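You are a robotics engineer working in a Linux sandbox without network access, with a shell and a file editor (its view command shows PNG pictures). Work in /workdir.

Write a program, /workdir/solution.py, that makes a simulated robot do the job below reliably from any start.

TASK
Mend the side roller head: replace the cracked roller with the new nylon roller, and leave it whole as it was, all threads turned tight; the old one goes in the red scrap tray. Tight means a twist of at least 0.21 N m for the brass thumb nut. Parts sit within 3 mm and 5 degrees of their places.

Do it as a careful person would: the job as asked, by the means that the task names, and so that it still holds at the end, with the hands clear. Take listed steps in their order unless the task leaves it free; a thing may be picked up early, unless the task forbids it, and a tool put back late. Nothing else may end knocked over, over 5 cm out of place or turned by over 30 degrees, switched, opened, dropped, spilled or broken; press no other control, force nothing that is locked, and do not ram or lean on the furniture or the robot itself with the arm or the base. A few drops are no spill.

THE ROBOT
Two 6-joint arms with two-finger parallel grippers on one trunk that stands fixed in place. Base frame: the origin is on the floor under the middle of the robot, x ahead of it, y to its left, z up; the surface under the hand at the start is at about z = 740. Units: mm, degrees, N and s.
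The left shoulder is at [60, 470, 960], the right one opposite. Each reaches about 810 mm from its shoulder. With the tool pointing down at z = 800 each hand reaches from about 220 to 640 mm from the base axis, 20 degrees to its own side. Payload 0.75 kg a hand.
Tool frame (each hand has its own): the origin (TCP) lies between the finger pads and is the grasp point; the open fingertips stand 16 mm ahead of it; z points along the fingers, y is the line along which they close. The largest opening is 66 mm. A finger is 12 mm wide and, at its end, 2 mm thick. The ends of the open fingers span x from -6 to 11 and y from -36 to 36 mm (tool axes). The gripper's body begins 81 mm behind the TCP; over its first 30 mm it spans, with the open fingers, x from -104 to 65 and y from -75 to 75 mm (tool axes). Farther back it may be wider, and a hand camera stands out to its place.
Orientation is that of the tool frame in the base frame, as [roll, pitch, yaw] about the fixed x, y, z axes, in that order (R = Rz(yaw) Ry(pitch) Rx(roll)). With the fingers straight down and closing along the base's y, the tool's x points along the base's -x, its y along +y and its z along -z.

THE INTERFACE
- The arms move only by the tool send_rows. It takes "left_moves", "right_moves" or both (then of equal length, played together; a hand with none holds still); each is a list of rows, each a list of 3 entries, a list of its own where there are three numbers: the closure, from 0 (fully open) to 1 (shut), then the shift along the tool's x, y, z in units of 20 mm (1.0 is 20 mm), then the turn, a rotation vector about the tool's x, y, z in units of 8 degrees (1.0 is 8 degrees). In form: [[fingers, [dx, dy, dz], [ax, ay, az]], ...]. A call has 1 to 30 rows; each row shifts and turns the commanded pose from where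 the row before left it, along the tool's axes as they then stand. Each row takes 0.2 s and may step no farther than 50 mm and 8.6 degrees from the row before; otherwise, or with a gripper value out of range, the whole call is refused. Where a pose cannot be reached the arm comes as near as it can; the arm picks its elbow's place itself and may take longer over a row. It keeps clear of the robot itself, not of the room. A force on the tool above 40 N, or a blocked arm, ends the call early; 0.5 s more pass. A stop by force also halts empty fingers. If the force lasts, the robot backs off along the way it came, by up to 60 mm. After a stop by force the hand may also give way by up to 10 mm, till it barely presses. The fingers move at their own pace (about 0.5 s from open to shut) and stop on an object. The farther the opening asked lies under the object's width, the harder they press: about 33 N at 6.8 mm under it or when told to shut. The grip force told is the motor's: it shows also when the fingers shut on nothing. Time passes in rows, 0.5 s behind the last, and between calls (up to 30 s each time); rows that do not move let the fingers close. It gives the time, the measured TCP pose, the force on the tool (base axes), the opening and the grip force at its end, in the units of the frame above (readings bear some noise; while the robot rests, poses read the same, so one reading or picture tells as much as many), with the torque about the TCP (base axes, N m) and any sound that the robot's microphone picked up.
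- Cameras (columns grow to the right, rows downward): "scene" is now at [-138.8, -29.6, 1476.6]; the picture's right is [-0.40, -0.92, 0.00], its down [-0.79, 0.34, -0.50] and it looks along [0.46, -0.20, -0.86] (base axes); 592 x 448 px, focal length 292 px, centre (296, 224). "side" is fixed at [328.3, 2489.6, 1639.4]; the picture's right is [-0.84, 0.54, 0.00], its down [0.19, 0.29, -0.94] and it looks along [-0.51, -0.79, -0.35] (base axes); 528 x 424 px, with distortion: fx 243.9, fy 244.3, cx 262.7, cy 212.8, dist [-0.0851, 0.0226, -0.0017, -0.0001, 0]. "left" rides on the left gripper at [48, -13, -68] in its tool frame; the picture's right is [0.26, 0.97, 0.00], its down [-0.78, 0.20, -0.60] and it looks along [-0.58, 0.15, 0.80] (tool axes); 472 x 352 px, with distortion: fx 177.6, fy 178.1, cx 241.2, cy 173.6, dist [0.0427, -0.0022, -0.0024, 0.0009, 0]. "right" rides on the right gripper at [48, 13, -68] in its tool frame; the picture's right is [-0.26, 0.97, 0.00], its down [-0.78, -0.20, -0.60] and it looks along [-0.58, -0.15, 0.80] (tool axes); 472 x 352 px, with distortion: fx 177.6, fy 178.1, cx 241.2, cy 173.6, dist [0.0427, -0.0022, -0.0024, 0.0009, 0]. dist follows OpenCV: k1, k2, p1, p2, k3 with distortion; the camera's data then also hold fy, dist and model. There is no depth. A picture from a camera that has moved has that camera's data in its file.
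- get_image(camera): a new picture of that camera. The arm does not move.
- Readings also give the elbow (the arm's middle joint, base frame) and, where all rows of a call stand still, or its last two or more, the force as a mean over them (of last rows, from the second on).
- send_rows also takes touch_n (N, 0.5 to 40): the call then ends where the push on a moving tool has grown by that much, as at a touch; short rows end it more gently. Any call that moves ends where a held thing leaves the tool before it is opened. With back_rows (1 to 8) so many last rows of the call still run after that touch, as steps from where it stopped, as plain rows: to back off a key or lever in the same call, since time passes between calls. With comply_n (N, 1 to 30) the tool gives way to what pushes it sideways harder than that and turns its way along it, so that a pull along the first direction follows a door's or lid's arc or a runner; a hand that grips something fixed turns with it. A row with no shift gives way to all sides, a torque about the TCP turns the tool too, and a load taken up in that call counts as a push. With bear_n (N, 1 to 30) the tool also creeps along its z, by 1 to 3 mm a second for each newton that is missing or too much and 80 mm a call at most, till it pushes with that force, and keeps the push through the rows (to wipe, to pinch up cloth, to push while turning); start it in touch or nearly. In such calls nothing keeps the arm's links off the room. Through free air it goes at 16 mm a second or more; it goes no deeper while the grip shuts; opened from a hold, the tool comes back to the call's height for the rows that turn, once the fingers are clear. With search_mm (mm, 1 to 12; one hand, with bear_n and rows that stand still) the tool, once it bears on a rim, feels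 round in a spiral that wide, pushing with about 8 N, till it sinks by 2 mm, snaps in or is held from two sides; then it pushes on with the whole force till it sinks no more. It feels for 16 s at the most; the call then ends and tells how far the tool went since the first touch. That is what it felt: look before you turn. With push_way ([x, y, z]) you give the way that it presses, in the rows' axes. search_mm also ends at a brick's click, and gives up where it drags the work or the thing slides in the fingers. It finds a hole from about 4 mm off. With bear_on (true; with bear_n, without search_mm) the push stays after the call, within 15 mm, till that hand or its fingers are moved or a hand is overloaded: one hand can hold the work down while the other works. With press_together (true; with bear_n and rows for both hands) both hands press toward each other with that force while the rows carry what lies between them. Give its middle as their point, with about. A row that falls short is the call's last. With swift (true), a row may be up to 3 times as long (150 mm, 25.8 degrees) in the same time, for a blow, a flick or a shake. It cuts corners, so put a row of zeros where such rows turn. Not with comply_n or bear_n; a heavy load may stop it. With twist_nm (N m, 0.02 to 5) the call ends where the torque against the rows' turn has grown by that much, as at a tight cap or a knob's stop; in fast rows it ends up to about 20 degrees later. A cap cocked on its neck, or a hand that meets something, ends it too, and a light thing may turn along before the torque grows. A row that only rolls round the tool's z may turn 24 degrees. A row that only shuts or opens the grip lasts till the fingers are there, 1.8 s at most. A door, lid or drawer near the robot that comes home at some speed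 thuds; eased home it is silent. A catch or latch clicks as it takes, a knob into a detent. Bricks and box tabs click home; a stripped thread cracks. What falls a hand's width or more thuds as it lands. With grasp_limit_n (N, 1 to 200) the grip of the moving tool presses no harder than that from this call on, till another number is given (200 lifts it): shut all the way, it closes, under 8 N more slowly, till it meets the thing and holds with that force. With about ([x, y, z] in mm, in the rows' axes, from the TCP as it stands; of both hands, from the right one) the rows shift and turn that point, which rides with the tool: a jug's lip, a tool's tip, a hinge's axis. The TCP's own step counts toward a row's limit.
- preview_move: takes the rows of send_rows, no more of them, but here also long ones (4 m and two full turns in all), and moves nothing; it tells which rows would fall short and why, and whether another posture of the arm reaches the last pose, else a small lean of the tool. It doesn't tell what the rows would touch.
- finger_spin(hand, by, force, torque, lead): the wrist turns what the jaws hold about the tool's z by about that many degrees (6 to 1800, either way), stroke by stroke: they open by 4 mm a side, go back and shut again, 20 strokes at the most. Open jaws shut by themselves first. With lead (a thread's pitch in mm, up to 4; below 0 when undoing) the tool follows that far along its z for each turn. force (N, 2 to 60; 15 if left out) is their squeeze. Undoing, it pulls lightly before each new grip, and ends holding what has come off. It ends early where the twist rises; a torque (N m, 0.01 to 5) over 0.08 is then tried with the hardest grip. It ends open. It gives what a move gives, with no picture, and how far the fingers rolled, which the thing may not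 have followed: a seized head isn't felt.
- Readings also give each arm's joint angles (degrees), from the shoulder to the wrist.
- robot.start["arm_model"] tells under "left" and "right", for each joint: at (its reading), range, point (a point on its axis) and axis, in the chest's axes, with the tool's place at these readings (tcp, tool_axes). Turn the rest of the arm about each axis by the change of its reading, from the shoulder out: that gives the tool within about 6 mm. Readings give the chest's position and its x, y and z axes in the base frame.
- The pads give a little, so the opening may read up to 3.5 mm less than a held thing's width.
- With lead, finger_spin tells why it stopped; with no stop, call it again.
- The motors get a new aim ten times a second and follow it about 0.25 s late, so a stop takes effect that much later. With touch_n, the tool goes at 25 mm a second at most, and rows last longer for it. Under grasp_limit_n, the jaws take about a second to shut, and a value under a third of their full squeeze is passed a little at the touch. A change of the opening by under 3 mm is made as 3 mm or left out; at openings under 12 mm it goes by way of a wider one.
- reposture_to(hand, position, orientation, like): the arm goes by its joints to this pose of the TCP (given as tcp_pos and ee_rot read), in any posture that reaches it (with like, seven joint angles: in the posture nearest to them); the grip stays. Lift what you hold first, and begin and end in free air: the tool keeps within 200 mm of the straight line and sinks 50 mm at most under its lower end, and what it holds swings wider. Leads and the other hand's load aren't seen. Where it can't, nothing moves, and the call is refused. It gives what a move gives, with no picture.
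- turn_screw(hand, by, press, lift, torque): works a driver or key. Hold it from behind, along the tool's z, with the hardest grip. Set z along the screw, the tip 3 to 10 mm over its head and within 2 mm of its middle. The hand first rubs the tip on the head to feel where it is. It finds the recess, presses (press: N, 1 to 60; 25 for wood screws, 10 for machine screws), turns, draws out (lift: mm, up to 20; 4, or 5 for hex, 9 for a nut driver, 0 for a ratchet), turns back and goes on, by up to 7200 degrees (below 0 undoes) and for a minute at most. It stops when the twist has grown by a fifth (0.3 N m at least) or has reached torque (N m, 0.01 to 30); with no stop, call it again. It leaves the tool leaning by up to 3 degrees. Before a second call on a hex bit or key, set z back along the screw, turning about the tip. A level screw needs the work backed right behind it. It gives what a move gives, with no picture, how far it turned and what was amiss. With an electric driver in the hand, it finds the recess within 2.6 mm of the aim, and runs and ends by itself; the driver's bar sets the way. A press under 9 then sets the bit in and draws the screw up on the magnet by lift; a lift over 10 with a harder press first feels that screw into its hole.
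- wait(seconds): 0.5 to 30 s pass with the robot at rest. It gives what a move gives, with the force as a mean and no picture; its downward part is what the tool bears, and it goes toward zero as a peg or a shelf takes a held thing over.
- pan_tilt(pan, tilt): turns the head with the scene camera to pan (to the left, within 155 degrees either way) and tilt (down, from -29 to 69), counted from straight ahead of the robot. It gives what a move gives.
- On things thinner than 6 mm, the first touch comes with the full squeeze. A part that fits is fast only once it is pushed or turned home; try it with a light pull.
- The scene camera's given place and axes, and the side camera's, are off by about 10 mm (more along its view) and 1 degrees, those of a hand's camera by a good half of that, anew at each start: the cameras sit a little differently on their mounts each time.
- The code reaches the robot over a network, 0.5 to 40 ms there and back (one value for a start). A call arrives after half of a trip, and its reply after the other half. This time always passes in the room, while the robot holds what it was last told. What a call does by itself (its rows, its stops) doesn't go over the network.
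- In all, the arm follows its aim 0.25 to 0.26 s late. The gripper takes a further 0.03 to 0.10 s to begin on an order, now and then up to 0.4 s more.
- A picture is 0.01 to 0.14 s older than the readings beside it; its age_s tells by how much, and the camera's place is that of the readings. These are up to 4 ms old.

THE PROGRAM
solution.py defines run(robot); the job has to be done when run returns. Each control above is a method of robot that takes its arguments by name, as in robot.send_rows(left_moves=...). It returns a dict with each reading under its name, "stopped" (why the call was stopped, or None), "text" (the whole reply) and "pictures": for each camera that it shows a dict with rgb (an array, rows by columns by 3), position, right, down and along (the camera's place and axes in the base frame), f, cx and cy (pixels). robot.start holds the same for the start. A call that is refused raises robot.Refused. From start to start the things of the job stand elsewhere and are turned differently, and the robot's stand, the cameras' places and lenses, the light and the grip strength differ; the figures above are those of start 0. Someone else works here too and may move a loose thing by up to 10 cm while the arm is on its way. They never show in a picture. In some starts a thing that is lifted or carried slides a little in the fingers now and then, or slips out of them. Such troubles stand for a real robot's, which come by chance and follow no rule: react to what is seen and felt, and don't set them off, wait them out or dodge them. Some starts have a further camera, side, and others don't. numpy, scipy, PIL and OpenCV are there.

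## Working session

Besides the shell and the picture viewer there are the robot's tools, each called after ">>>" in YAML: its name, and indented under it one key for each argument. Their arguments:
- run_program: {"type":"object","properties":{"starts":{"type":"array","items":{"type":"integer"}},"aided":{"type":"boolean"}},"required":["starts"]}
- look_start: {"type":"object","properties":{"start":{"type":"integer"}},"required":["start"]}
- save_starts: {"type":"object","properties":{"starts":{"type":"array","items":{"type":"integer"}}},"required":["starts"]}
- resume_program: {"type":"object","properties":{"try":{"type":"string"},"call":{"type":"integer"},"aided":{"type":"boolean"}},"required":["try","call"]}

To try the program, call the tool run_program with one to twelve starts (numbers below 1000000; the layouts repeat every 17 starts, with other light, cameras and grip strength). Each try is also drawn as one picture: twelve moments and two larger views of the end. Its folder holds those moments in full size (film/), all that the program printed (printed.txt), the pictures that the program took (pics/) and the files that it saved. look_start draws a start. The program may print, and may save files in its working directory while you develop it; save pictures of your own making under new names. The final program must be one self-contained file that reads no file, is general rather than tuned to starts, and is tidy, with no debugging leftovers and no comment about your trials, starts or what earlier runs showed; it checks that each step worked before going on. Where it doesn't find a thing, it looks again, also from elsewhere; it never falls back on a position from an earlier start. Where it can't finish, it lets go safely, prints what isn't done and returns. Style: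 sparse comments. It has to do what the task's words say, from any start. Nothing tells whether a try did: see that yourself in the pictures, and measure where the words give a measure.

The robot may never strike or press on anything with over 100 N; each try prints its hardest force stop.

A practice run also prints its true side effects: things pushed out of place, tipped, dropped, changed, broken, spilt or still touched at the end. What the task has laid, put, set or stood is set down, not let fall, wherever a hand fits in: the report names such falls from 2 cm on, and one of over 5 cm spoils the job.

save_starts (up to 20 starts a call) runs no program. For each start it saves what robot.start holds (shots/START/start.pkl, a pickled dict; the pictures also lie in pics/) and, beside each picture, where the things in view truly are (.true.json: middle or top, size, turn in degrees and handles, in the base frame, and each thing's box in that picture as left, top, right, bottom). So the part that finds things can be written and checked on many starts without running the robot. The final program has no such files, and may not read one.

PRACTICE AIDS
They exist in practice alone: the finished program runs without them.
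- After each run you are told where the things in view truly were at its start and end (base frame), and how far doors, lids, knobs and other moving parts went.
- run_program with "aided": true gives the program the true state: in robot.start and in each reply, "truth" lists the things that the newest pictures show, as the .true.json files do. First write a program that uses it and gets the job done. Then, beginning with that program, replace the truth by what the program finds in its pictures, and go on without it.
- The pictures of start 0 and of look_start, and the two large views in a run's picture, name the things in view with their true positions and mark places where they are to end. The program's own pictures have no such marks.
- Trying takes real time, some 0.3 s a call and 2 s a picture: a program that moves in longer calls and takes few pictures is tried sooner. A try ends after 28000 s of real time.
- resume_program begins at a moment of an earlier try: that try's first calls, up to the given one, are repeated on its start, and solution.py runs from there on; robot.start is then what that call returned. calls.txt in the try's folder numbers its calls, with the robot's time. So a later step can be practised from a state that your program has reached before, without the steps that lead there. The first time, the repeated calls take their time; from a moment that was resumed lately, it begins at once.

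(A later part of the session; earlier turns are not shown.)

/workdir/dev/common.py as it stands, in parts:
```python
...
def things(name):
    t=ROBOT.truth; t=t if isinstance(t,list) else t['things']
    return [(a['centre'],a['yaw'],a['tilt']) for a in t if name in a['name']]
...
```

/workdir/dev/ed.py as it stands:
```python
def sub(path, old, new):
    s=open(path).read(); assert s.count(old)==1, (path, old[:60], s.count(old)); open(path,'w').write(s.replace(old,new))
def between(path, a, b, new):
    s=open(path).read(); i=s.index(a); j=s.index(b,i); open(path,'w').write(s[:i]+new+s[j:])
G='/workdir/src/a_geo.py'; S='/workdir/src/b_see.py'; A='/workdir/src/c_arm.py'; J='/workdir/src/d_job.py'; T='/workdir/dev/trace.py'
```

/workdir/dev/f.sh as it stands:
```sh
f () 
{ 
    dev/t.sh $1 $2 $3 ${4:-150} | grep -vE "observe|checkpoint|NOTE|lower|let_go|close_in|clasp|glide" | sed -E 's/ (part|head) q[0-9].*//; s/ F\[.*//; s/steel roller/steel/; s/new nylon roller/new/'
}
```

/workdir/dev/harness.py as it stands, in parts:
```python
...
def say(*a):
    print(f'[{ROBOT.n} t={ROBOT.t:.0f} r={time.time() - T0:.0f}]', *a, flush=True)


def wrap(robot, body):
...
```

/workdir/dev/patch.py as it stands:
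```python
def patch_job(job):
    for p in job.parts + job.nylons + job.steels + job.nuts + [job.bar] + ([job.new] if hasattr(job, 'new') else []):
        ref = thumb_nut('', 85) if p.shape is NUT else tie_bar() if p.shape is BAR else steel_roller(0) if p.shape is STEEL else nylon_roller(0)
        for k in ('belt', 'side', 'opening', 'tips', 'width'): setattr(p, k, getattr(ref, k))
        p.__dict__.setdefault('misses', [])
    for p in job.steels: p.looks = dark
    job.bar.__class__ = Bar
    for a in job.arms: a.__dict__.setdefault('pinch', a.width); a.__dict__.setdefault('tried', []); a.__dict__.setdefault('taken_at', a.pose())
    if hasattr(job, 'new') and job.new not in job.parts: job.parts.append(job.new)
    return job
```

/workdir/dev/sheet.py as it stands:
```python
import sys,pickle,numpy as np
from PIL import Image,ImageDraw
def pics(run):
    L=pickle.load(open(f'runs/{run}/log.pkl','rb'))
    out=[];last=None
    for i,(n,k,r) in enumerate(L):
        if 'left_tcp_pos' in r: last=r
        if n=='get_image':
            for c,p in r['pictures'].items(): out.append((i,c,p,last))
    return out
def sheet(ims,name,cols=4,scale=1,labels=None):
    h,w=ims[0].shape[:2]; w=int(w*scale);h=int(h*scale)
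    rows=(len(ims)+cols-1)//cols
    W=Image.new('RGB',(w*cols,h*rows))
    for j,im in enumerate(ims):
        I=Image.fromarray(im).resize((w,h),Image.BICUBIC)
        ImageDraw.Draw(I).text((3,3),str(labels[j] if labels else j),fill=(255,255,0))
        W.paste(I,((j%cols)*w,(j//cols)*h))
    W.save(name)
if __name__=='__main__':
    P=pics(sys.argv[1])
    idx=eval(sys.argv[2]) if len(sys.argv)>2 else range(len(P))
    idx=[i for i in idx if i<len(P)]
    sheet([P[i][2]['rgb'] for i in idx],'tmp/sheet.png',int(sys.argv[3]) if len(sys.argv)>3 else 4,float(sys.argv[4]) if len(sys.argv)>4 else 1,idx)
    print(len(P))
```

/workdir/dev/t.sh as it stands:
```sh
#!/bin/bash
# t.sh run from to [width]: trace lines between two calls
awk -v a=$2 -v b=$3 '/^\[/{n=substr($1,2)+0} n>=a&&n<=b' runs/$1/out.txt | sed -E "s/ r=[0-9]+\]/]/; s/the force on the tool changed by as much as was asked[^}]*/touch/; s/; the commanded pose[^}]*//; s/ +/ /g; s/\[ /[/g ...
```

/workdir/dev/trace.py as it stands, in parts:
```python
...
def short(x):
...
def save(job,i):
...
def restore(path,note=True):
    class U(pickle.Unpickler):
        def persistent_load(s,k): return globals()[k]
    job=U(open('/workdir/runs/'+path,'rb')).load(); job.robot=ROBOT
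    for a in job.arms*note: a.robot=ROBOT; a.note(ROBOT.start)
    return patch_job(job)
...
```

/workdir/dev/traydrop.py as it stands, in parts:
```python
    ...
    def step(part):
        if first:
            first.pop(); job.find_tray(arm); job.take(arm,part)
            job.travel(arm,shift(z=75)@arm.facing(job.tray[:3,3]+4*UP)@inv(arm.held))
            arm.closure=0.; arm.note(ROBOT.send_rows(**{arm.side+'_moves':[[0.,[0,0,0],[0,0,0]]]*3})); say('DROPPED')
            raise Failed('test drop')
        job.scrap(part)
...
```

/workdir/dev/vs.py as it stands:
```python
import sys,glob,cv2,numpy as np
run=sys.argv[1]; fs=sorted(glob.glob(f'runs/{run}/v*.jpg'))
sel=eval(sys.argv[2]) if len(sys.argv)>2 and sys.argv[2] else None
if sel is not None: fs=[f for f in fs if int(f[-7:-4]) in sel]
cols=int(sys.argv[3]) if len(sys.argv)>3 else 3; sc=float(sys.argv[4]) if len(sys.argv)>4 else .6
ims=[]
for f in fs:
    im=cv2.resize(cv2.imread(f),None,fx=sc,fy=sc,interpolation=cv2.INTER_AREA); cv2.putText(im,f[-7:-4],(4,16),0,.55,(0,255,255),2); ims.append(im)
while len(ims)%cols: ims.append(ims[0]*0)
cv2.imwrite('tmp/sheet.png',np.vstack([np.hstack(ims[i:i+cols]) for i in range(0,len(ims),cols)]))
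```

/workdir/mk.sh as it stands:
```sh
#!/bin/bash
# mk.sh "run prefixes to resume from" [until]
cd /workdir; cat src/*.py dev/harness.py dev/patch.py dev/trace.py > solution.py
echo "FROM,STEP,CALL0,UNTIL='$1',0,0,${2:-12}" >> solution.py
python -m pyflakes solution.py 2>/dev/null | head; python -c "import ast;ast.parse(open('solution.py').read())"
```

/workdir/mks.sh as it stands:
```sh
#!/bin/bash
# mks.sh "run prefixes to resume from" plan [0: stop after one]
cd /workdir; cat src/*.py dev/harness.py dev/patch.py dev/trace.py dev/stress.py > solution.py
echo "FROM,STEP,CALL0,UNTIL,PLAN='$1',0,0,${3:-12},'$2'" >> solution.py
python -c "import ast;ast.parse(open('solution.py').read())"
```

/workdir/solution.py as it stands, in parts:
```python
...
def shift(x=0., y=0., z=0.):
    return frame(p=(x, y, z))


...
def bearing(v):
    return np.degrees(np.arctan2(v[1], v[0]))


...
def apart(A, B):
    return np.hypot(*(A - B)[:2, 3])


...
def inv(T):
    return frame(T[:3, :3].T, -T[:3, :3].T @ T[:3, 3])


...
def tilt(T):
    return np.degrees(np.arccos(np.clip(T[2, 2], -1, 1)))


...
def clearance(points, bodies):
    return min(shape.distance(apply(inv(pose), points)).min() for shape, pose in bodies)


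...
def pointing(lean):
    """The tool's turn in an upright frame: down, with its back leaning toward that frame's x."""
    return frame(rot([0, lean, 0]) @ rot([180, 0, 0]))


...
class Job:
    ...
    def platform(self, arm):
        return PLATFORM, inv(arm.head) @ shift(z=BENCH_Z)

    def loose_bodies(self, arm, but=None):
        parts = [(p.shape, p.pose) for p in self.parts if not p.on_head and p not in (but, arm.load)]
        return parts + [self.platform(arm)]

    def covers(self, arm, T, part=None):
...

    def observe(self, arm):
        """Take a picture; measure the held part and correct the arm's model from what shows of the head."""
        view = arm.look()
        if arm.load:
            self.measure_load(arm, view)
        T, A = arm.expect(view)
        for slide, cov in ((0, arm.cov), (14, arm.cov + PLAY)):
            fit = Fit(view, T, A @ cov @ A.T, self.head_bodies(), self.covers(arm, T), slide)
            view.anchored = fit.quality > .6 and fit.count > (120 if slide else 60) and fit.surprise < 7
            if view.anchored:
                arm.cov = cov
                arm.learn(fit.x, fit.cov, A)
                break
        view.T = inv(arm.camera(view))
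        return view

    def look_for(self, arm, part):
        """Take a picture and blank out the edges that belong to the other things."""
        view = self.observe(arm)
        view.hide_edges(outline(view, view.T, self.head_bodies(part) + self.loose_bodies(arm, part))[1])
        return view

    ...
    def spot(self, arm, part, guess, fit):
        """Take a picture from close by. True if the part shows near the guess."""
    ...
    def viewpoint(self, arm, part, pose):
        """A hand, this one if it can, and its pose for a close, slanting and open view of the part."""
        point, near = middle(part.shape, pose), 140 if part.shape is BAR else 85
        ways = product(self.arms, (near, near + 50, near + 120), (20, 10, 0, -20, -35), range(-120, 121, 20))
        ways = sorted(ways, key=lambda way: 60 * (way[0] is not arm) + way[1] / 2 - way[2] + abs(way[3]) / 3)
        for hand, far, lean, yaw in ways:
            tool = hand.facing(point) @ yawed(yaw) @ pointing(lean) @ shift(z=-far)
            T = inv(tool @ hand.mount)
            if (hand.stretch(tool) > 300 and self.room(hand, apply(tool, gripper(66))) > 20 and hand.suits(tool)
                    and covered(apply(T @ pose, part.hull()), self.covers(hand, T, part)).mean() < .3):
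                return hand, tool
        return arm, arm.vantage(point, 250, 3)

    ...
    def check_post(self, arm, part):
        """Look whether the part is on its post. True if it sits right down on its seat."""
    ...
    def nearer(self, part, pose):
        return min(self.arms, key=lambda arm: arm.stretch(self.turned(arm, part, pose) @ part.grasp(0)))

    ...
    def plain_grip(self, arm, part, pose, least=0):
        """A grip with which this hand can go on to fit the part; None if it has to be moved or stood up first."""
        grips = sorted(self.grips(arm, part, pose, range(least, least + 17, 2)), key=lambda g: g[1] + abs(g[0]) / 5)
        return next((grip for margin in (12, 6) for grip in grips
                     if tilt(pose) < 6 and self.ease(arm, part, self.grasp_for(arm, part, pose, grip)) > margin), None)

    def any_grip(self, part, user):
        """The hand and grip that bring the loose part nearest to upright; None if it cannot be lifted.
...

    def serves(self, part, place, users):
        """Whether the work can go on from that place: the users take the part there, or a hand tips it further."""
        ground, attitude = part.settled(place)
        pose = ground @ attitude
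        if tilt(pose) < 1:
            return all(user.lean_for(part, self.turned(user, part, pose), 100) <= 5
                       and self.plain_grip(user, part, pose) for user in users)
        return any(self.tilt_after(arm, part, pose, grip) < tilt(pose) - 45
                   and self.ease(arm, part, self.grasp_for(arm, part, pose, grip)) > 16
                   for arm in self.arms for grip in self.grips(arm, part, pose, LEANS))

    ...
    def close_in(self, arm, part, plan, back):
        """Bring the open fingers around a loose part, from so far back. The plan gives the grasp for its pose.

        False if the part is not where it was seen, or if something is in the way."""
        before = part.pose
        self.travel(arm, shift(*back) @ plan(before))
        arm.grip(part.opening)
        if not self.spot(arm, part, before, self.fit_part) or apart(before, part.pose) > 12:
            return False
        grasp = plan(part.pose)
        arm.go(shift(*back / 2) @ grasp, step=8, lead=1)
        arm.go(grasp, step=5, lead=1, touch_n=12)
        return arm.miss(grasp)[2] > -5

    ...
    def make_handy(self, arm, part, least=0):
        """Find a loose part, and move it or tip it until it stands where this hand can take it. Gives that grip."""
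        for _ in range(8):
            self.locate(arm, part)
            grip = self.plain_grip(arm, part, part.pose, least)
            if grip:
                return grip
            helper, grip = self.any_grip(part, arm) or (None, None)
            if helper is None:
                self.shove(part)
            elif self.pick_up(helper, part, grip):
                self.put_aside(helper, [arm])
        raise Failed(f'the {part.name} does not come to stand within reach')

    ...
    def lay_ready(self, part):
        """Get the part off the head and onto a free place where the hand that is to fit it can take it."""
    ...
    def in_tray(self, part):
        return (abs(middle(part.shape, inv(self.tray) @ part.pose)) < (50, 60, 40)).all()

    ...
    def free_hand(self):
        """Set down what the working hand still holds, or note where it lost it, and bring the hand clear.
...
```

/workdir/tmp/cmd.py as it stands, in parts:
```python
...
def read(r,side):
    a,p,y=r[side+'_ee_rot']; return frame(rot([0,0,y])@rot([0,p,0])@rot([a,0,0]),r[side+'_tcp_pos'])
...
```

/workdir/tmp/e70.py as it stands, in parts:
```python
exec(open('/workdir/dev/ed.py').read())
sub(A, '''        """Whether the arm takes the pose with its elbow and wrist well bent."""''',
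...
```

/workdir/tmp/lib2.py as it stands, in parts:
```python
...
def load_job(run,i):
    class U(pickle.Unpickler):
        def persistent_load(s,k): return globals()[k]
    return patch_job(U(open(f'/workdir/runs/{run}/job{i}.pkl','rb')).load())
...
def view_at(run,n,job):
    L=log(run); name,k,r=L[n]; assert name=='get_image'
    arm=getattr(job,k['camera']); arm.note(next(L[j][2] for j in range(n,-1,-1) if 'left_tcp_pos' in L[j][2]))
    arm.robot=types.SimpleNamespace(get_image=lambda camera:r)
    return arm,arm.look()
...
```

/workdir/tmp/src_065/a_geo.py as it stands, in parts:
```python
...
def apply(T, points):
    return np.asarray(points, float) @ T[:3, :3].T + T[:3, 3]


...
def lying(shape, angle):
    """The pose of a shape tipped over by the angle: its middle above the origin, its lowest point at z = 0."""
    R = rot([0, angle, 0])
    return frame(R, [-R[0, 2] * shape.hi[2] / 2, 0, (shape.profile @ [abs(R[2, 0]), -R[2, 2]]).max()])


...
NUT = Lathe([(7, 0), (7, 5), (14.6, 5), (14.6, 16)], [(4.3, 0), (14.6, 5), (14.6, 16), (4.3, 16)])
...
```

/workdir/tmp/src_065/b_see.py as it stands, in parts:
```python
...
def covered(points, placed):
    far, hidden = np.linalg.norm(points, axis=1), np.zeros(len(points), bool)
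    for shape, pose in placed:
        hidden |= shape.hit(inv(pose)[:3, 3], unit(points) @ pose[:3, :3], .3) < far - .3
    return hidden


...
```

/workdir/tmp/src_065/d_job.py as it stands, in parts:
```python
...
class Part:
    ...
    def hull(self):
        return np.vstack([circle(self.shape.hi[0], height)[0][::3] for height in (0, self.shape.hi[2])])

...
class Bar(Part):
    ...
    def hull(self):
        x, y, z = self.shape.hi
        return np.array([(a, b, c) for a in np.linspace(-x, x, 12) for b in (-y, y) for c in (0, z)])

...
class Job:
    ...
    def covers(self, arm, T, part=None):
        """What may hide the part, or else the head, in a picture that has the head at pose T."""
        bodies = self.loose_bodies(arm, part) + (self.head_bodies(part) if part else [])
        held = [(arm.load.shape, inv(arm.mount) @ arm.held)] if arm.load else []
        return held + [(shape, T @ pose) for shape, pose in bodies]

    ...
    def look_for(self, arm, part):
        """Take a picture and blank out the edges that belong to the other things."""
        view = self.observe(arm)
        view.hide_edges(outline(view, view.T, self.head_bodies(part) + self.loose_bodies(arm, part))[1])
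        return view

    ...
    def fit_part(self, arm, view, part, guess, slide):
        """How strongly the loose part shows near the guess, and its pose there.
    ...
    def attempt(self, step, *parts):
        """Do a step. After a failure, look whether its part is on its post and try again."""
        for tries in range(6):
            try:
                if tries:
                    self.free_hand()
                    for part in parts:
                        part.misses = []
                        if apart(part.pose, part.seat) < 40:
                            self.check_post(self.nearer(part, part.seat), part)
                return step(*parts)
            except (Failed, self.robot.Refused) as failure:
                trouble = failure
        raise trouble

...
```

View /workdir/tmp/sheet_ends.png

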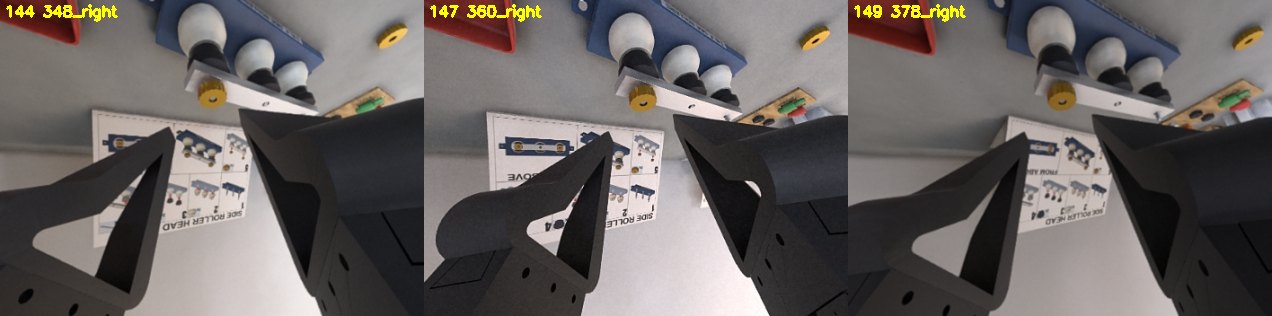

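View /workdir/tmp/sheet.png

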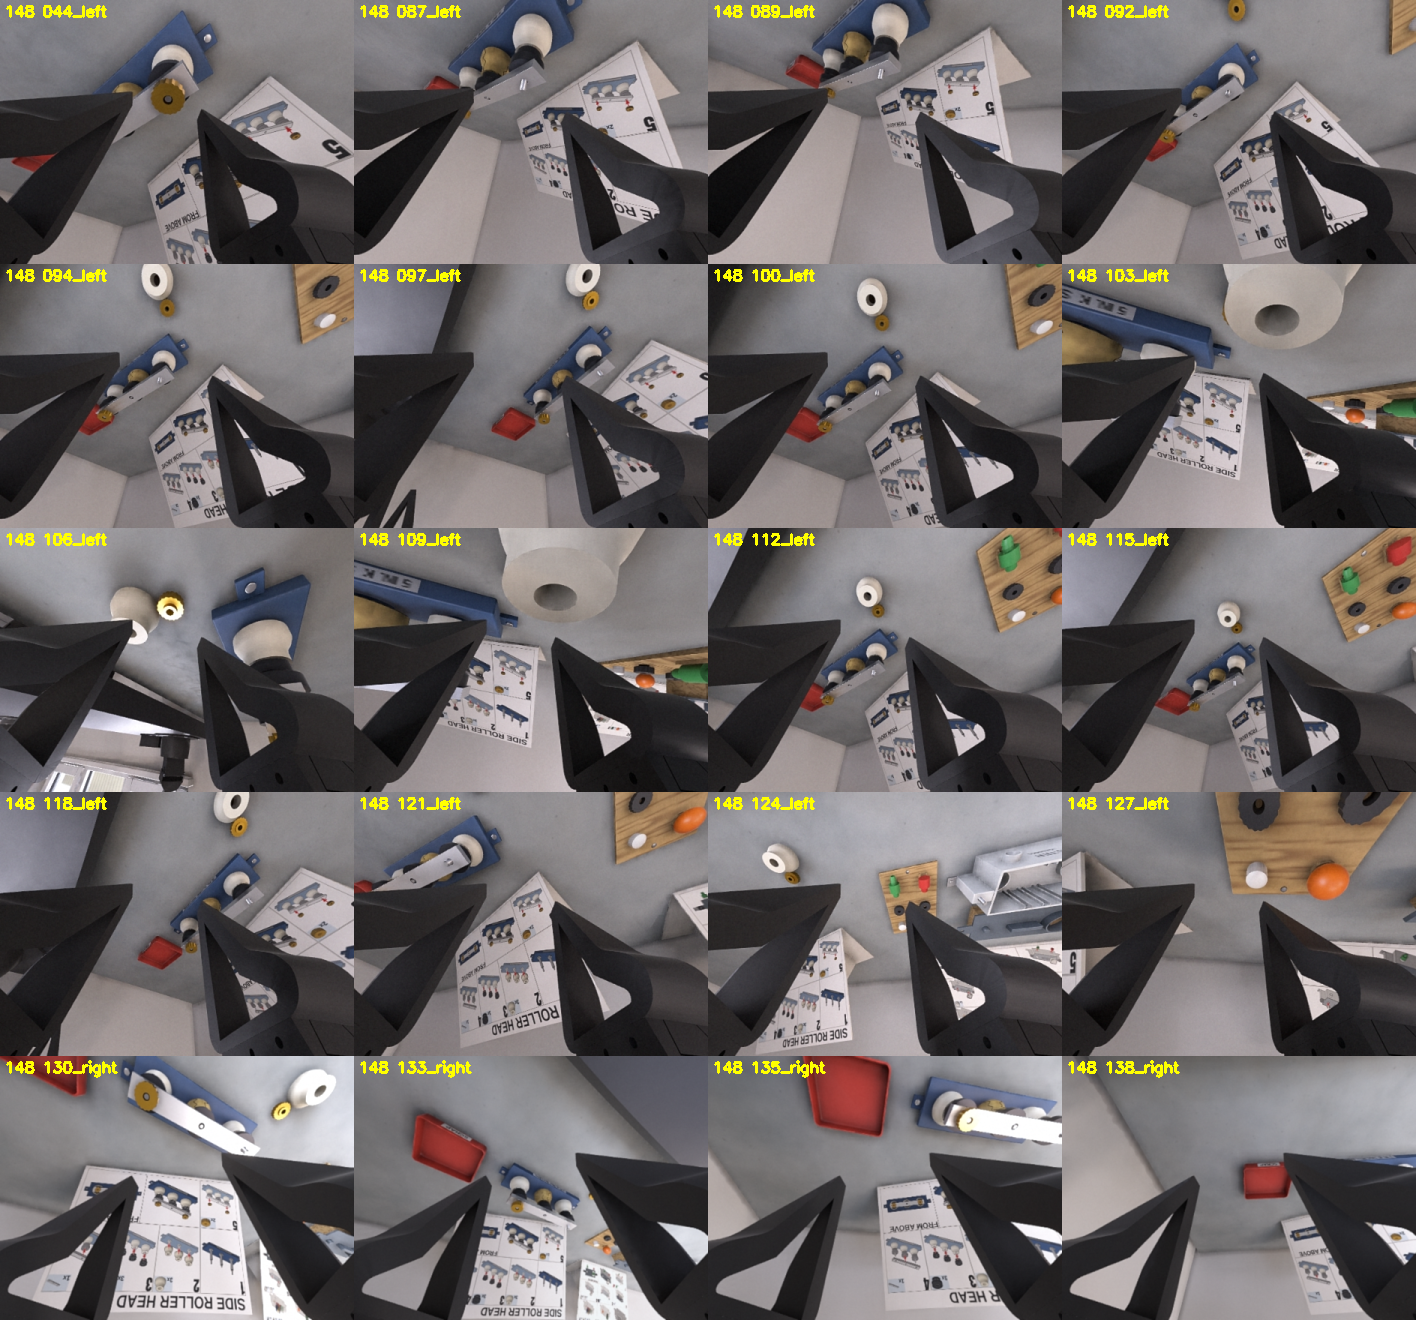

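```bash
cd /workdir && ./mk.sh "" 3 && python - <<'EOF'
s=open('solution.py').read()
s+='''
def attempt2(self, step, *parts):
    for tries in range(2):
        try:
            if tries:
                self.free_hand()
                for part in parts:
                    part.misses = []
                    if apart(part.pose, part.seat) < 40:
                        self.check_post(self.nearer(part, part.seat), part)
            return step(*parts)
        except (Failed, self.robot.Refused) as failure:
            trouble = failure
    raise trouble
Job.attempt=attempt2
'''
open('solution.py','w').write(s)
EOF
```

```text
(no output)
```

>>> run_program:
  starts: [148]
  aided: true

```text
start 148: the program ran to its end; ended at 152 s after 69 calls; force stops 0; side effects: none; picture: runs/066_start148/film.png
truly, at the start (base frame, mm): nylon roller middle [450.0, 15.0, 784.0], turned -90.0 degrees; steel roller middle [450.0, 15.0, 818.0], turned -90.0 degrees; nylon roller middle [338.0, 94.0, 760.0], turned -35.0 degrees; steel roller middle [450.0, -70.0, 818.0], turned -90.0 degrees; nylon roller middle [450.0, -155.0, 784.0], turned -90.0 degrees; steel roller middle [450.0, -155.0, 818.0], turned -90.0 degrees; tie bar middle [450.0, -70.0, 839.0], turned -90.0 degrees; brass thumb nut middle [450.0, 15.0, 853.0], turned -90.0 degrees; brass thumb nut middle [450.0, -155.0, 853.0], turned -90.0 degrees; cracked roller middle [450.0, -70.0, 784.0], turned -90.0 degrees; former scrap top [465.0, -345.0, 744.0], turned -90.0 degrees; red scrap tray middle [465.0, -345.0, 755.0], turned -90.0 degrees; hose spigot middle [433.0, 336.0, 765.0], turned -90.0 degrees; black thumb nut middle [510.0, 336.0, 756.0], turned 90.0 degrees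; roller leaflet middle [710.0, -37.0, 873.0], turned -71.0 degrees; vent cap middle [573.0, 336.0, 757.0], turned 90.0 degrees
truly, at the end (base frame, mm): nylon roller middle [450.0, 15.0, 784.0], turned -90.0 degrees; steel roller middle [450.0, 15.0, 818.0], turned -90.0 degrees; nylon roller middle [338.0, 94.0, 760.0], turned -35.0 degrees; steel roller middle [450.0, -70.0, 818.0], turned -90.0 degrees; nylon roller middle [450.0, -155.0, 784.0], turned -90.0 degrees; steel roller middle [450.0, -155.0, 818.0], turned -90.0 degrees; tie bar middle [450.0, -70.0, 839.0], turned -90.0 degrees; brass thumb nut middle [341.0, 189.0, 748.0], turned 157.0 degrees; brass thumb nut middle [450.0, -155.0, 853.0], turned -90.0 degrees; cracked roller middle [450.0, -70.0, 784.0], turned -90.0 degrees; former scrap top [465.0, -345.0, 744.0], turned -90.0 degrees; hose spigot middle [433.0, 336.0, 765.0], turned -90.0 degrees; black thumb nut middle [510.0, 336.0, 756.0], turned 90.0 degrees; drain plug middle [443.0, 408.0, 765.0], turned -90.0 degrees; vent cap middle [573.0, 336.0, 757.0], turned 90.0 degrees; black thumb nut middle [510.0, 408.0, 756.0], turned 90.0 degrees
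```

```bash
cd /workdir && cat > dev/r148.py <<'EOF'


def r148(robot):
    job=restore('066_start148/job2.pkl'); part=job.nuts[1]; job.active=job.left; job.left.closure=0.
    part.pose,part.on_head=shift(0,85,0),False
    say('new roller',short(job.new.pose))
    vp=Job.viewpoint
    def viewpoint(self,arm,part,pose):
        hand,tool=vp(self,arm,part,pose); say('viewpoint',short(pose),round(tilt(pose)),'tool',short(tool),'lean',round(tilt(tool@pointing(0))),'yaw',round(bearing(tool[:,0]))); return hand,tool
    Job.viewpoint=viewpoint
    save(job,2)
    try: job.lay_ready(part); say('RESULT ok')
    except Failed as e: say('RESULT LOST',e)
    save(job,3)
def run(robot): wrap(robot,r148)
EOF
./mk.sh "" 3; cat dev/r148.py >> solution.py
```

```text
(no output)
```

>>> resume_program:
  try: "065_start148"
  call: 71
  aided: true

```text
start 148: the program ran to its end; ended at 420 s after 53 calls; force stops 0; side effects: none; picture: runs/067_start148/film.png
truly, at the start (base frame, mm): nylon roller middle [450.0, 15.0, 784.0], turned -90.0 degrees; steel roller middle [450.0, 15.0, 818.0], turned -90.0 degrees; nylon roller middle [338.0, 94.0, 760.0], turned -35.0 degrees; steel roller middle [450.0, -70.0, 818.0], turned -90.0 degrees; nylon roller middle [450.0, -155.0, 784.0], turned -90.0 degrees; steel roller middle [450.0, -155.0, 818.0], turned -90.0 degrees; tie bar middle [450.0, -70.0, 839.0], turned -90.0 degrees; brass thumb nut middle [450.0, 15.0, 853.0], turned -90.0 degrees; brass thumb nut middle [450.0, -155.0, 853.0], turned -90.0 degrees; cracked roller middle [450.0, -70.0, 784.0], turned -90.0 degrees; former scrap top [465.0, -345.0, 744.0], turned -90.0 degrees; red scrap tray middle [465.0, -345.0, 755.0], turned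 -90.0 degrees; hose spigot middle [433.0, 336.0, 765.0], turned -90.0 degrees; black thumb nut middle [510.0, 336.0, 756.0], turned 90.0 degrees; roller leaflet middle [710.0, -37.0, 873.0], turned -71.0 degrees; vent cap middle [573.0, 336.0, 757.0], turned 90.0 degrees
truly, at the end (base frame, mm):
```

```bash
cd /workdir && . dev/f.sh; r=$(ls runs | tail -1); echo $r; f $r 0 80 220
```

```text
067_start148
[0 t=150] new roller [-113.1 164.1 1.9]
[0 t=150] viewpoint [0. 85. 0.] 0 tool [-28. 117.7 257.7] lean 3 yaw 131
[2 t=153] spot L left thumb nut [0. 85. 0.] fit_any_way -> False [0. 85. 0.] tilt0 TRUE 
[4 t=154] sightings L left thumb nut -> () TRUE
[6 t=171] sightings L left thumb nut -> ([-81.3 157.5 15.8]) tilt180 TRUE
[6 t=171] viewpoint [-81.3 157.5 15.8] 180 tool [-89.4 167.8 257.5] lean 3 yaw 128
[8 t=187] spot L left thumb nut [-81.3 157.5 15.8] fit_any_way -> True [-81.3 158.3 16.6] tilt180 TRUE
[8 t=187] any_grip left thumb nut L -> (L (50 45 0)) 
[11 t=193] spot L left thumb nut [-81.3 158.3 16.6] fit_part -> False [-81.3 158.3 16.6] tilt180 TRUE 
[11 t=193] pick_up L left thumb nut (50 45 0) -> False tcp[-87.8 158. 62.5] w49.0
[11 t=193] viewpoint [-81.3 158.3 16.6] 180 tool [-61.9 180. 88.5] lean 20 yaw 48
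[13 t=199] spot L left thumb nut [-81.3 158.3 16.6] fit_any_way -> True [-80.7 158.4 17.2] tilt180 TRUE
[13 t=199] any_grip left thumb nut L -> (L (50 45 0)) 
[16 t=207] spot L left thumb nut [-80.7 158.4 17.2] fit_part -> False [-80.7 158.4 17.2] tilt180 TRUE 
[16 t=207] pick_up L left thumb nut (50 45 0) -> False tcp[-86.2 158.9 57.2] w49.0
[18 t=211] sightings L left thumb nut -> ([-80. 184.8 15.2]) tilt90 TRUE
[18 t=211] viewpoint [-80. 184.8 15.2] 90 tool [-94.6 206.1 95.] lean 20 yaw 109
[20 t=228] spot L left thumb nut [-80. 184.8 15.2] fit_any_way -> True [-77.7 179.2 17.8] tilt90 TRUE
[20 t=228] any_grip left thumb nut L -> None 
[20 t=228] any_hold left thumb nut -> (L (0 21.50 -3)) 
[23 t=235] spot L left thumb nut [-77.7 179.2 17.8] fit_part -> False [-77.7 179.2 17.8] tilt90 TRUE
[24 t=237] shove left thumb nut -> None
[24 t=237] viewpoint [-77.7 179.2 17.8] 90 tool [-92.2 200.4 97.7] lean 20 yaw 109
[26 t=241] spot L left thumb nut [-77.7 179.2 17.8] fit_any_way -> True [-77.1 178.4 17.9] tilt90 TRUE
[26 t=241] any_grip left thumb nut L -> None 
[26 t=241] any_hold left thumb nut -> (L (0 20.38 -3)) 
[29 t=248] spot L left thumb nut [-77.1 178.4 17.9] fit_part -> False [-77.1 178.4 17.9] tilt90 TRUE
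[30 t=250] shove left thumb nut -> None
[32 t=254] sightings L left thumb nut -> () TRUE
[34 t=270] sightings L left thumb nut -> () TRUE
[36 t=286] sightings L left thumb nut -> ([-81.4 157.6 16.]) tilt180 TRUE
[38 t=303] sightings L left thumb nut -> () TRUE
[40 t=321] sightings L left thumb nut -> ([119.5 381.9 10.1]) tilt90 TRUE
[40 t=321] viewpoint [119.5 381.9 10.1] 90 tool [99.8 389.9 90.] lean 20 yaw 163
[42 t=338] spot L left thumb nut [119.5 381.9 10.1] fit_any_way -> False [-77.1 178.4 17.9] tilt90 TRUE
[45 t=346] sightings R left thumb nut -> () TRUE
[47 t=366] sightings R left thumb nut -> () TRUE
[49 t=382] sightings R left thumb nut -> () TRUE
[51 t=401] sightings R left thumb nut -> () TRUE
[53 t=420] sightings R left thumb nut -> () TRUE
[53 t=420] make_handy L left thumb nut RAISED Failed the left thumb nut is not to be seen
[53 t=420] RESULT LOST the left thumb nut is not to be seen
```

```bash
cd /workdir; python dev/vs.py 067_start148 "[8,11,13,16,18,20]" 3 .5; dev/t.sh 067_start148 8 20 260 | grep -E "spot|observe"
```

```text
[8 t=187] observe L -> view head q0.77 n1223 x[-0.1 -0.9 -0.2 -0. -0. -0.1]
[8 t=187] spot L left thumb nut [-81.3 157.5 15.8] fit_any_way -> True [-81.3 158.3 16.6] tilt180 TRUE part q0.96 n48 x[-0.5 1.3 -0.4 -0.1 -0.1 -0.] | part q0.80 n61 x[0.1 0.8 0.8 -0.3 -0.3 0.] | part q0.80 n59 x[-0.2 -0.8 0.9 0.3 0.2 0.]
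[11 t=193] observe L -> view head q0.82 n283 x[0.9 -1.7 0.9 -0.1 -0.3 0.]
[11 t=193] spot L left thumb nut [-81.3 158.3 16.6] fit_part -> False [-81.3 158.3 16.6] tilt180 TRUE 
[13 t=199] observe L -> view head q0.79 n290 x[-0.4 -0.8 -1.3 -0.1 0.3 0.]
[13 t=199] spot L left thumb nut [-81.3 158.3 16.6] fit_any_way -> True [-80.7 158.4 17.2] tilt180 TRUE part q0.83 n72 x[-0.6 -0.1 0.6 0.3 0.2 0.] | part q0.82 n62 x[-1. -0.6 -3.4 0.1 -0.1 -0.] | part q0.80 n75 x[0.7 0.1 0.7 -0.4 -0. -0.]
[16 t=207] observe L -> view head q0.74 n256 x[0.1 0. 0.2 0.1 -0.1 -0.]
[16 t=207] spot L left thumb nut [-80.7 158.4 17.2] fit_part -> False [-80.7 158.4 17.2] tilt180 TRUE 
[18 t=211] observe L -> view head q0.80 n1217 x[-1.1 -1.9 0.3 -0.1 0. -0.2]
[20 t=228] observe L -> view head q0.79 n1156 x[1.2 -0. -0.8 0.1 -0. 0.1]
[20 t=228] spot L left thumb nut [-80. 184.8 15.2] fit_any_way -> True [-77.7 179.2 17.8] tilt90 TRUE part q0.79 n61 x[-10.4 -9.3 7.2 0.6 -0.8 0.] | part q0.72 n50 x[9.1 6.5 5.7 -0.6 1.2 -0.] | part q0.53 n73 x[3. 5.3 2.6 -0.2 -0.1 0.5]
```

View /workdir/tmp/sheet.png

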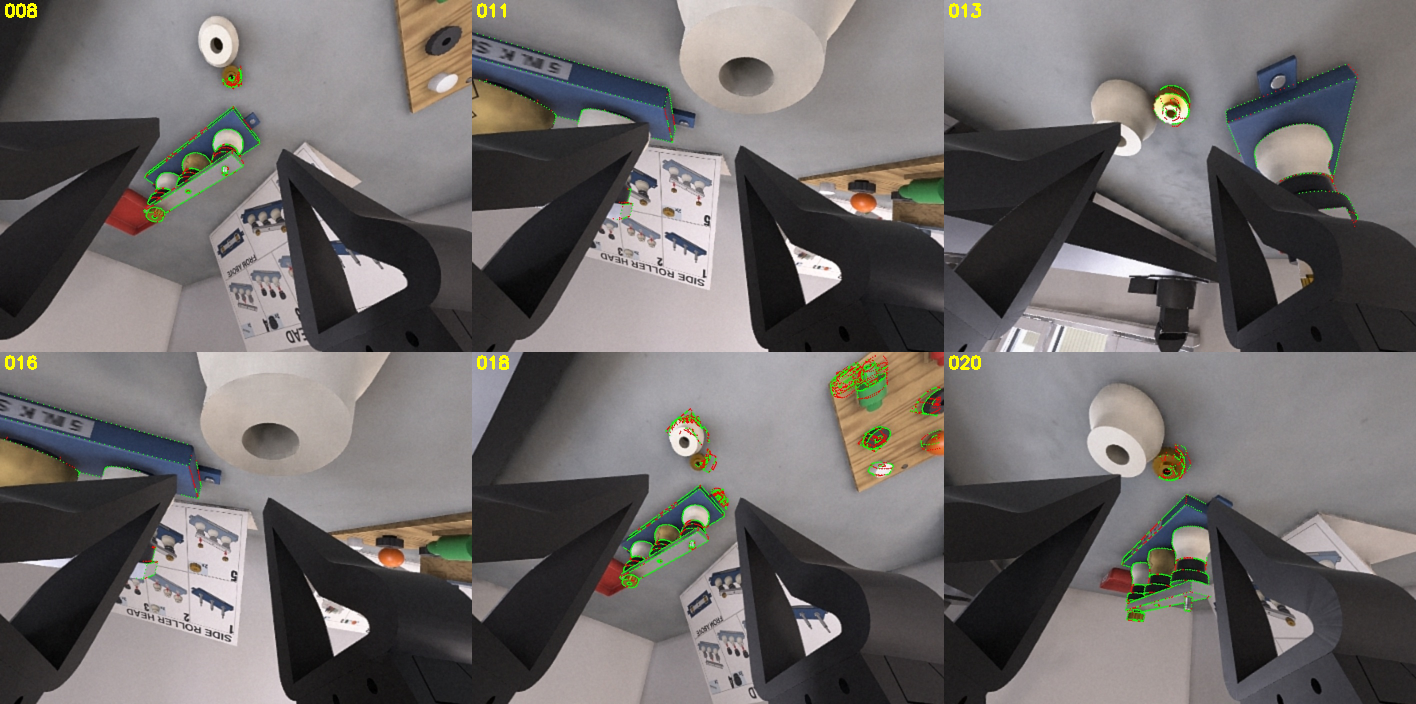

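```bash
cd /workdir && cat > tmp/b6.py <<'EOF'
exec(open('/workdir/tmp/lib2.py').read())
run='067_start148'
job=load_job(run,'2'); part=job.nuts[1]
pose=shift(-81.3,158.3,16.6)@lying(NUT,180)@shift(z=0); pose[2,3]=16.6
for n in (8,11,13,16):
    arm,view=view_at(run,n,job); arm.look=lambda:view
    view=job.look_for(arm,job.new); del arm.look
    ev,p=job.fit_part(arm,view,job.new,job.new.pose,18)
    print(n,'roller',round(ev),p[:3,3].round(1),'nut covered',covered(apply(view.T@pose,part.hull()),job.covers(arm,view.T,part)).mean().round(2))
EOF
python tmp/b6.py
```

```text
8 roller 7582 [-123.4  169.6    2.8] nut covered 0.33
11 roller 0 [-113.1  164.1    1.9] nut covered 1.0
13 roller 3495 [-124.   169.     0.6] nut covered 0.27
16 roller 0 [-113.1  164.1    1.9] nut covered 1.0
```

```bash
cd /workdir && cat > tmp/e71.py <<'EOF'
exec(open('/workdir/dev/ed.py').read())
sub(J, '''    def loose_bodies(self, arm, but=None):
        parts = [(p.shape, p.pose) for p in self.parts if not p.on_head and p not in (but, arm.load)]
        return parts + [self.platform(arm)]
''', '''    def loose_parts(self, arm, but=None):
        return [p for p in self.parts if not p.on_head and p not in (but, arm.load)]

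    def loose_bodies(self, arm, but=None):
        return [(p.shape, p.pose) for p in self.loose_parts(arm, but)] + [self.platform(arm)]
''')
sub(J, '''    def observe(self, arm):
''', '''    def share_hidden(self, arm, tool, part, pose):
        T = inv(tool @ arm.mount)
        return covered(apply(T @ pose, part.hull()), self.covers(arm, T, part)).mean()

    def observe(self, arm):
''')
sub(J, '''        """Take a picture and blank out the edges that belong to the other things."""
        view = self.observe(arm)
''', '''        """Take a picture, follow other parts that have been nudged, and blank out the edges of all else."""
        view = self.observe(arm)
        for other in self.loose_parts(arm, part) * view.anchored:
            evidence, pose = self.fit_part(arm, view, other, other.pose, 18)
            if evidence > 200 and apart(pose, other.pose) > 5:
                other.pose = pose
''')
sub(J, "view.anchored = fit.quality > .6 and fit.count > (120 if slide else 60) and fit.surprise < 7",
       "view.anchored = bool(fit.quality > .6 and fit.count > (120 if slide else 60) and fit.surprise < 7)")
sub(J, '''            T = inv(tool @ hand.mount)
''', '')
sub(J, "and covered(apply(T @ pose, part.hull()), self.covers(hand, T, part)).mean() < .3):", "and self.share_hidden(hand, tool, part, pose) < .3):")
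sub(J, '''        if not self.spot(arm, part, before, self.fit_part) or apart(before, part.pose) > 12:
            return False
''', '''        if self.share_hidden(arm, arm.pose(), part, before) > .6:
            self.observe(arm)
        elif not self.spot(arm, part, before, self.fit_part) or apart(before, part.pose) > 12:
            return False
''')
sub(J, '''    def serves(self, part, place, users):
''', '''    def crowding(self, arm, part):
        """Another loose part that stands close by this one and is easy to take away; else None."""
        hull = apply(part.pose, part.hull())
        return next((other for other in self.loose_parts(arm, part)
                     if clearance(hull, [(other.shape, other.pose)]) < 15 and not self.in_tray(other)
                     and self.plain_grip(self.nearer(other, other.seat), other, other.pose)), None)

    def serves(self, part, place, users):
''')
sub(J, '''            helper, grip = self.any_grip(part, arm) or (None, None)
            if helper is None:
''', '''            neighbour = self.crowding(arm, part)
            helper, grip = self.any_grip(part, arm) or (None, None)
            if neighbour:
                self.lay_ready(neighbour)
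            elif helper is None:
''')
EOF
python tmp/e71.py && ./mk.sh "" 3 && cat dev/r148.py >> solution.py
```

```text
(no output)
```

>>> resume_program:
  try: "065_start148"
  call: 71
  aided: true

```text
start 148: the program ran to its end; ended at 277 s after 62 calls; force stops 0; side effects: none; picture: runs/068_start148/film.png
truly, at the start (base frame, mm): nylon roller middle [450.0, 15.0, 784.0], turned -90.0 degrees; steel roller middle [450.0, 15.0, 818.0], turned -90.0 degrees; nylon roller middle [338.0, 94.0, 760.0], turned -35.0 degrees; steel roller middle [450.0, -70.0, 818.0], turned -90.0 degrees; nylon roller middle [450.0, -155.0, 784.0], turned -90.0 degrees; steel roller middle [450.0, -155.0, 818.0], turned -90.0 degrees; tie bar middle [450.0, -70.0, 839.0], turned -90.0 degrees; brass thumb nut middle [450.0, 15.0, 853.0], turned -90.0 degrees; brass thumb nut middle [450.0, -155.0, 853.0], turned -90.0 degrees; cracked roller middle [450.0, -70.0, 784.0], turned -90.0 degrees; former scrap top [465.0, -345.0, 744.0], turned -90.0 degrees; red scrap tray middle [465.0, -345.0, 755.0], turned -90.0 degrees; hose spigot middle [433.0, 336.0, 765.0], turned -90.0 degrees; black thumb nut middle [510.0, 336.0, 756.0], turned 90.0 degrees; roller leaflet middle [710.0, -37.0, 873.0], turned -71.0 degrees; vent cap middle [573.0, 336.0, 757.0], turned 90.0 degrees
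truly, at the end (base frame, mm): nylon roller middle [450.0, 15.0, 784.0], turned -90.0 degrees; steel roller middle [450.0, 15.0, 818.0], turned -90.0 degrees; nylon roller middle [326.0, -189.0, 760.0], turned -26.0 degrees; steel roller middle [450.0, -70.0, 818.0], turned -90.0 degrees; nylon roller middle [450.0, -155.0, 784.0], turned -90.0 degrees; steel roller middle [450.0, -155.0, 818.0], turned -90.0 degrees; tie bar middle [450.0, -70.0, 839.0], turned -90.0 degrees; brass thumb nut middle [339.0, 129.0, 748.0], turned 40.0 degrees; brass thumb nut middle [450.0, -155.0, 853.0], turned -90.0 degrees; cracked roller middle [450.0, -70.0, 784.0], turned -90.0 degrees; former scrap top [465.0, -345.0, 744.0], turned -90.0 degrees; hose spigot middle [433.0, 336.0, 765.0], turned -90.0 degrees; black thumb nut middle [510.0, 336.0, 756.0], turned 90.0 degrees; drain plug middle [443.0, 408.0, 765.0], turned -90.0 degrees; red scrap tray middle [465.0, -345.0, 755.0], turned -90.0 degrees; black thumb nut middle [510.0, 408.0, 756.0], turned 90.0 degrees
```

```bash
cd /workdir && . dev/f.sh; r=$(ls runs | tail -1); echo $r; f $r 0 120 170 | grep -v viewpoint
```

```text
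068_start148
[0 t=150] new roller [-113.1 164.1 1.9]
[2 t=152] spot L left thumb nut [0. 85. 0.] fit_any_way -> False [0. 85. 0.] tilt0 TRUE 
[4 t=154] sightings L left thumb nut -> () TRUE
[6 t=171] sightings L left thumb nut -> ([-81.5 157.5 16.3] [-98. 136. 14.4]) tilt180 tilt90 TRUE
[8 t=188] spot L left thumb nut [-81.5 157.5 16.3] fit_any_way -> True [-81.8 159.1 17.2] tilt180 TRUE
[8 t=188] any_grip left thumb nut L -> (L (-125 -33 0)) 
[11 t=198] spot R new [-124.3 168.3 4.2] fit_any_way -> True [-125. 168.6 2.1] tilt0 TRUE
[11 t=198] make_handy R new -> (-25 10 0) tcp[-135.8 143.4 105.5] w65.9
[13 t=200] spot R new [-125. 168.6 2.1] fit_any_way -> True [-125. 168.6 2.1] tilt0 TRUE
[13 t=200] make_handy R new 0 -> (-25 10 0) tcp[-135.1 142.7 102.3] w65.9
[16 t=204] spot R new [-125. 168.6 2.1] fit_part -> True [-125.3 169.3 2.7] tilt0 TRUE
[21 t=210] pick_up R new (-25 10 0) -> True tcp[-128.5 165.4 63.9] w39.6 load[-126.9 167. 22.1] tilt[-0.1 0.2]
[27 t=220] set_down R [-125. -120. 0.] -> True tcp[-129. -124.7 86.4] w65.9
[30 t=227] spot L left thumb nut [-81.8 159.1 17.2] fit_any_way -> True [-82. 159.5 17.6] tilt180 TRUE
[30 t=227] any_grip left thumb nut L -> (L (-75 -39 0)) 
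[33 t=233] spot L left thumb nut [-82. 159.5 17.6] fit_part -> True [-82. 158. 18.8] tilt180 TRUE
[38 t=238] pick_up L left thumb nut (-75 -39 0) -> True tcp[-87.3 155.2 38.7] w28.1 load[-83.6 159.7 40.4] tilt[-109. -142.2]
[44 t=248] set_down L [-108.4 207.8 16.2] -> True tcp[-108.4 206.6 65.6] w49.3
[46 t=252] spot L left thumb nut [-107.7 206.2 18.] fit_any_way -> True [-110. 208.6 17.2] tilt90 TRUE [-99. 199. 19.]t90 [12. -85. 116.]t0
[46 t=252] any_grip left thumb nut L -> (L (-51.45 -39 0)) 
[49 t=258] spot L left thumb nut [-110. 208.6 17.2] fit_part -> True [-109.1 208. 16.4] tilt90 TRUE [-99. 199. 19.]t90 [12. -85. 116.]t0
[54 t=263] pick_up L left thumb nut (-51.45 -39 0) -> True tcp[-113. 191.9 48.5] w28.8 load[-109.5 207.9 41.4] tilt[34.7 -98.3]
[60 t=273] set_down L [-109.8 200.8 0.7] -> True tcp[-111.5 206.4 60.3] w48.6
[62 t=277] spot L left thumb nut [-111.8 199.8 2.8] fit_any_way -> True [-112.5 200.2 1.7] tilt0 TRUE [-100. 199. 12.]t0 [12. -85. 116.]t0
[62 t=277] make_handy L left thumb nut -> (0 0 0) tcp[-122. 211.6 99.2] w48.6
[62 t=277] RESULT ok
```

```bash
cd /workdir && cat > tmp/e72.py <<'EOF'
exec(open('/workdir/dev/ed.py').read())
sub(J, '''        for tries in range(6):
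            try:
                if tries:
                    self.free_hand()
''', '''        trouble = None
        for _ in range(6):
            try:
                if trouble:
                    print(f'Trying again because {trouble}.')
                    self.free_hand()
''')
EOF
python tmp/e72.py && awk 'length>120' src/*.py | wc -l; ./mks.sh "" "lrsnblrsrl"
```

```text
0
```

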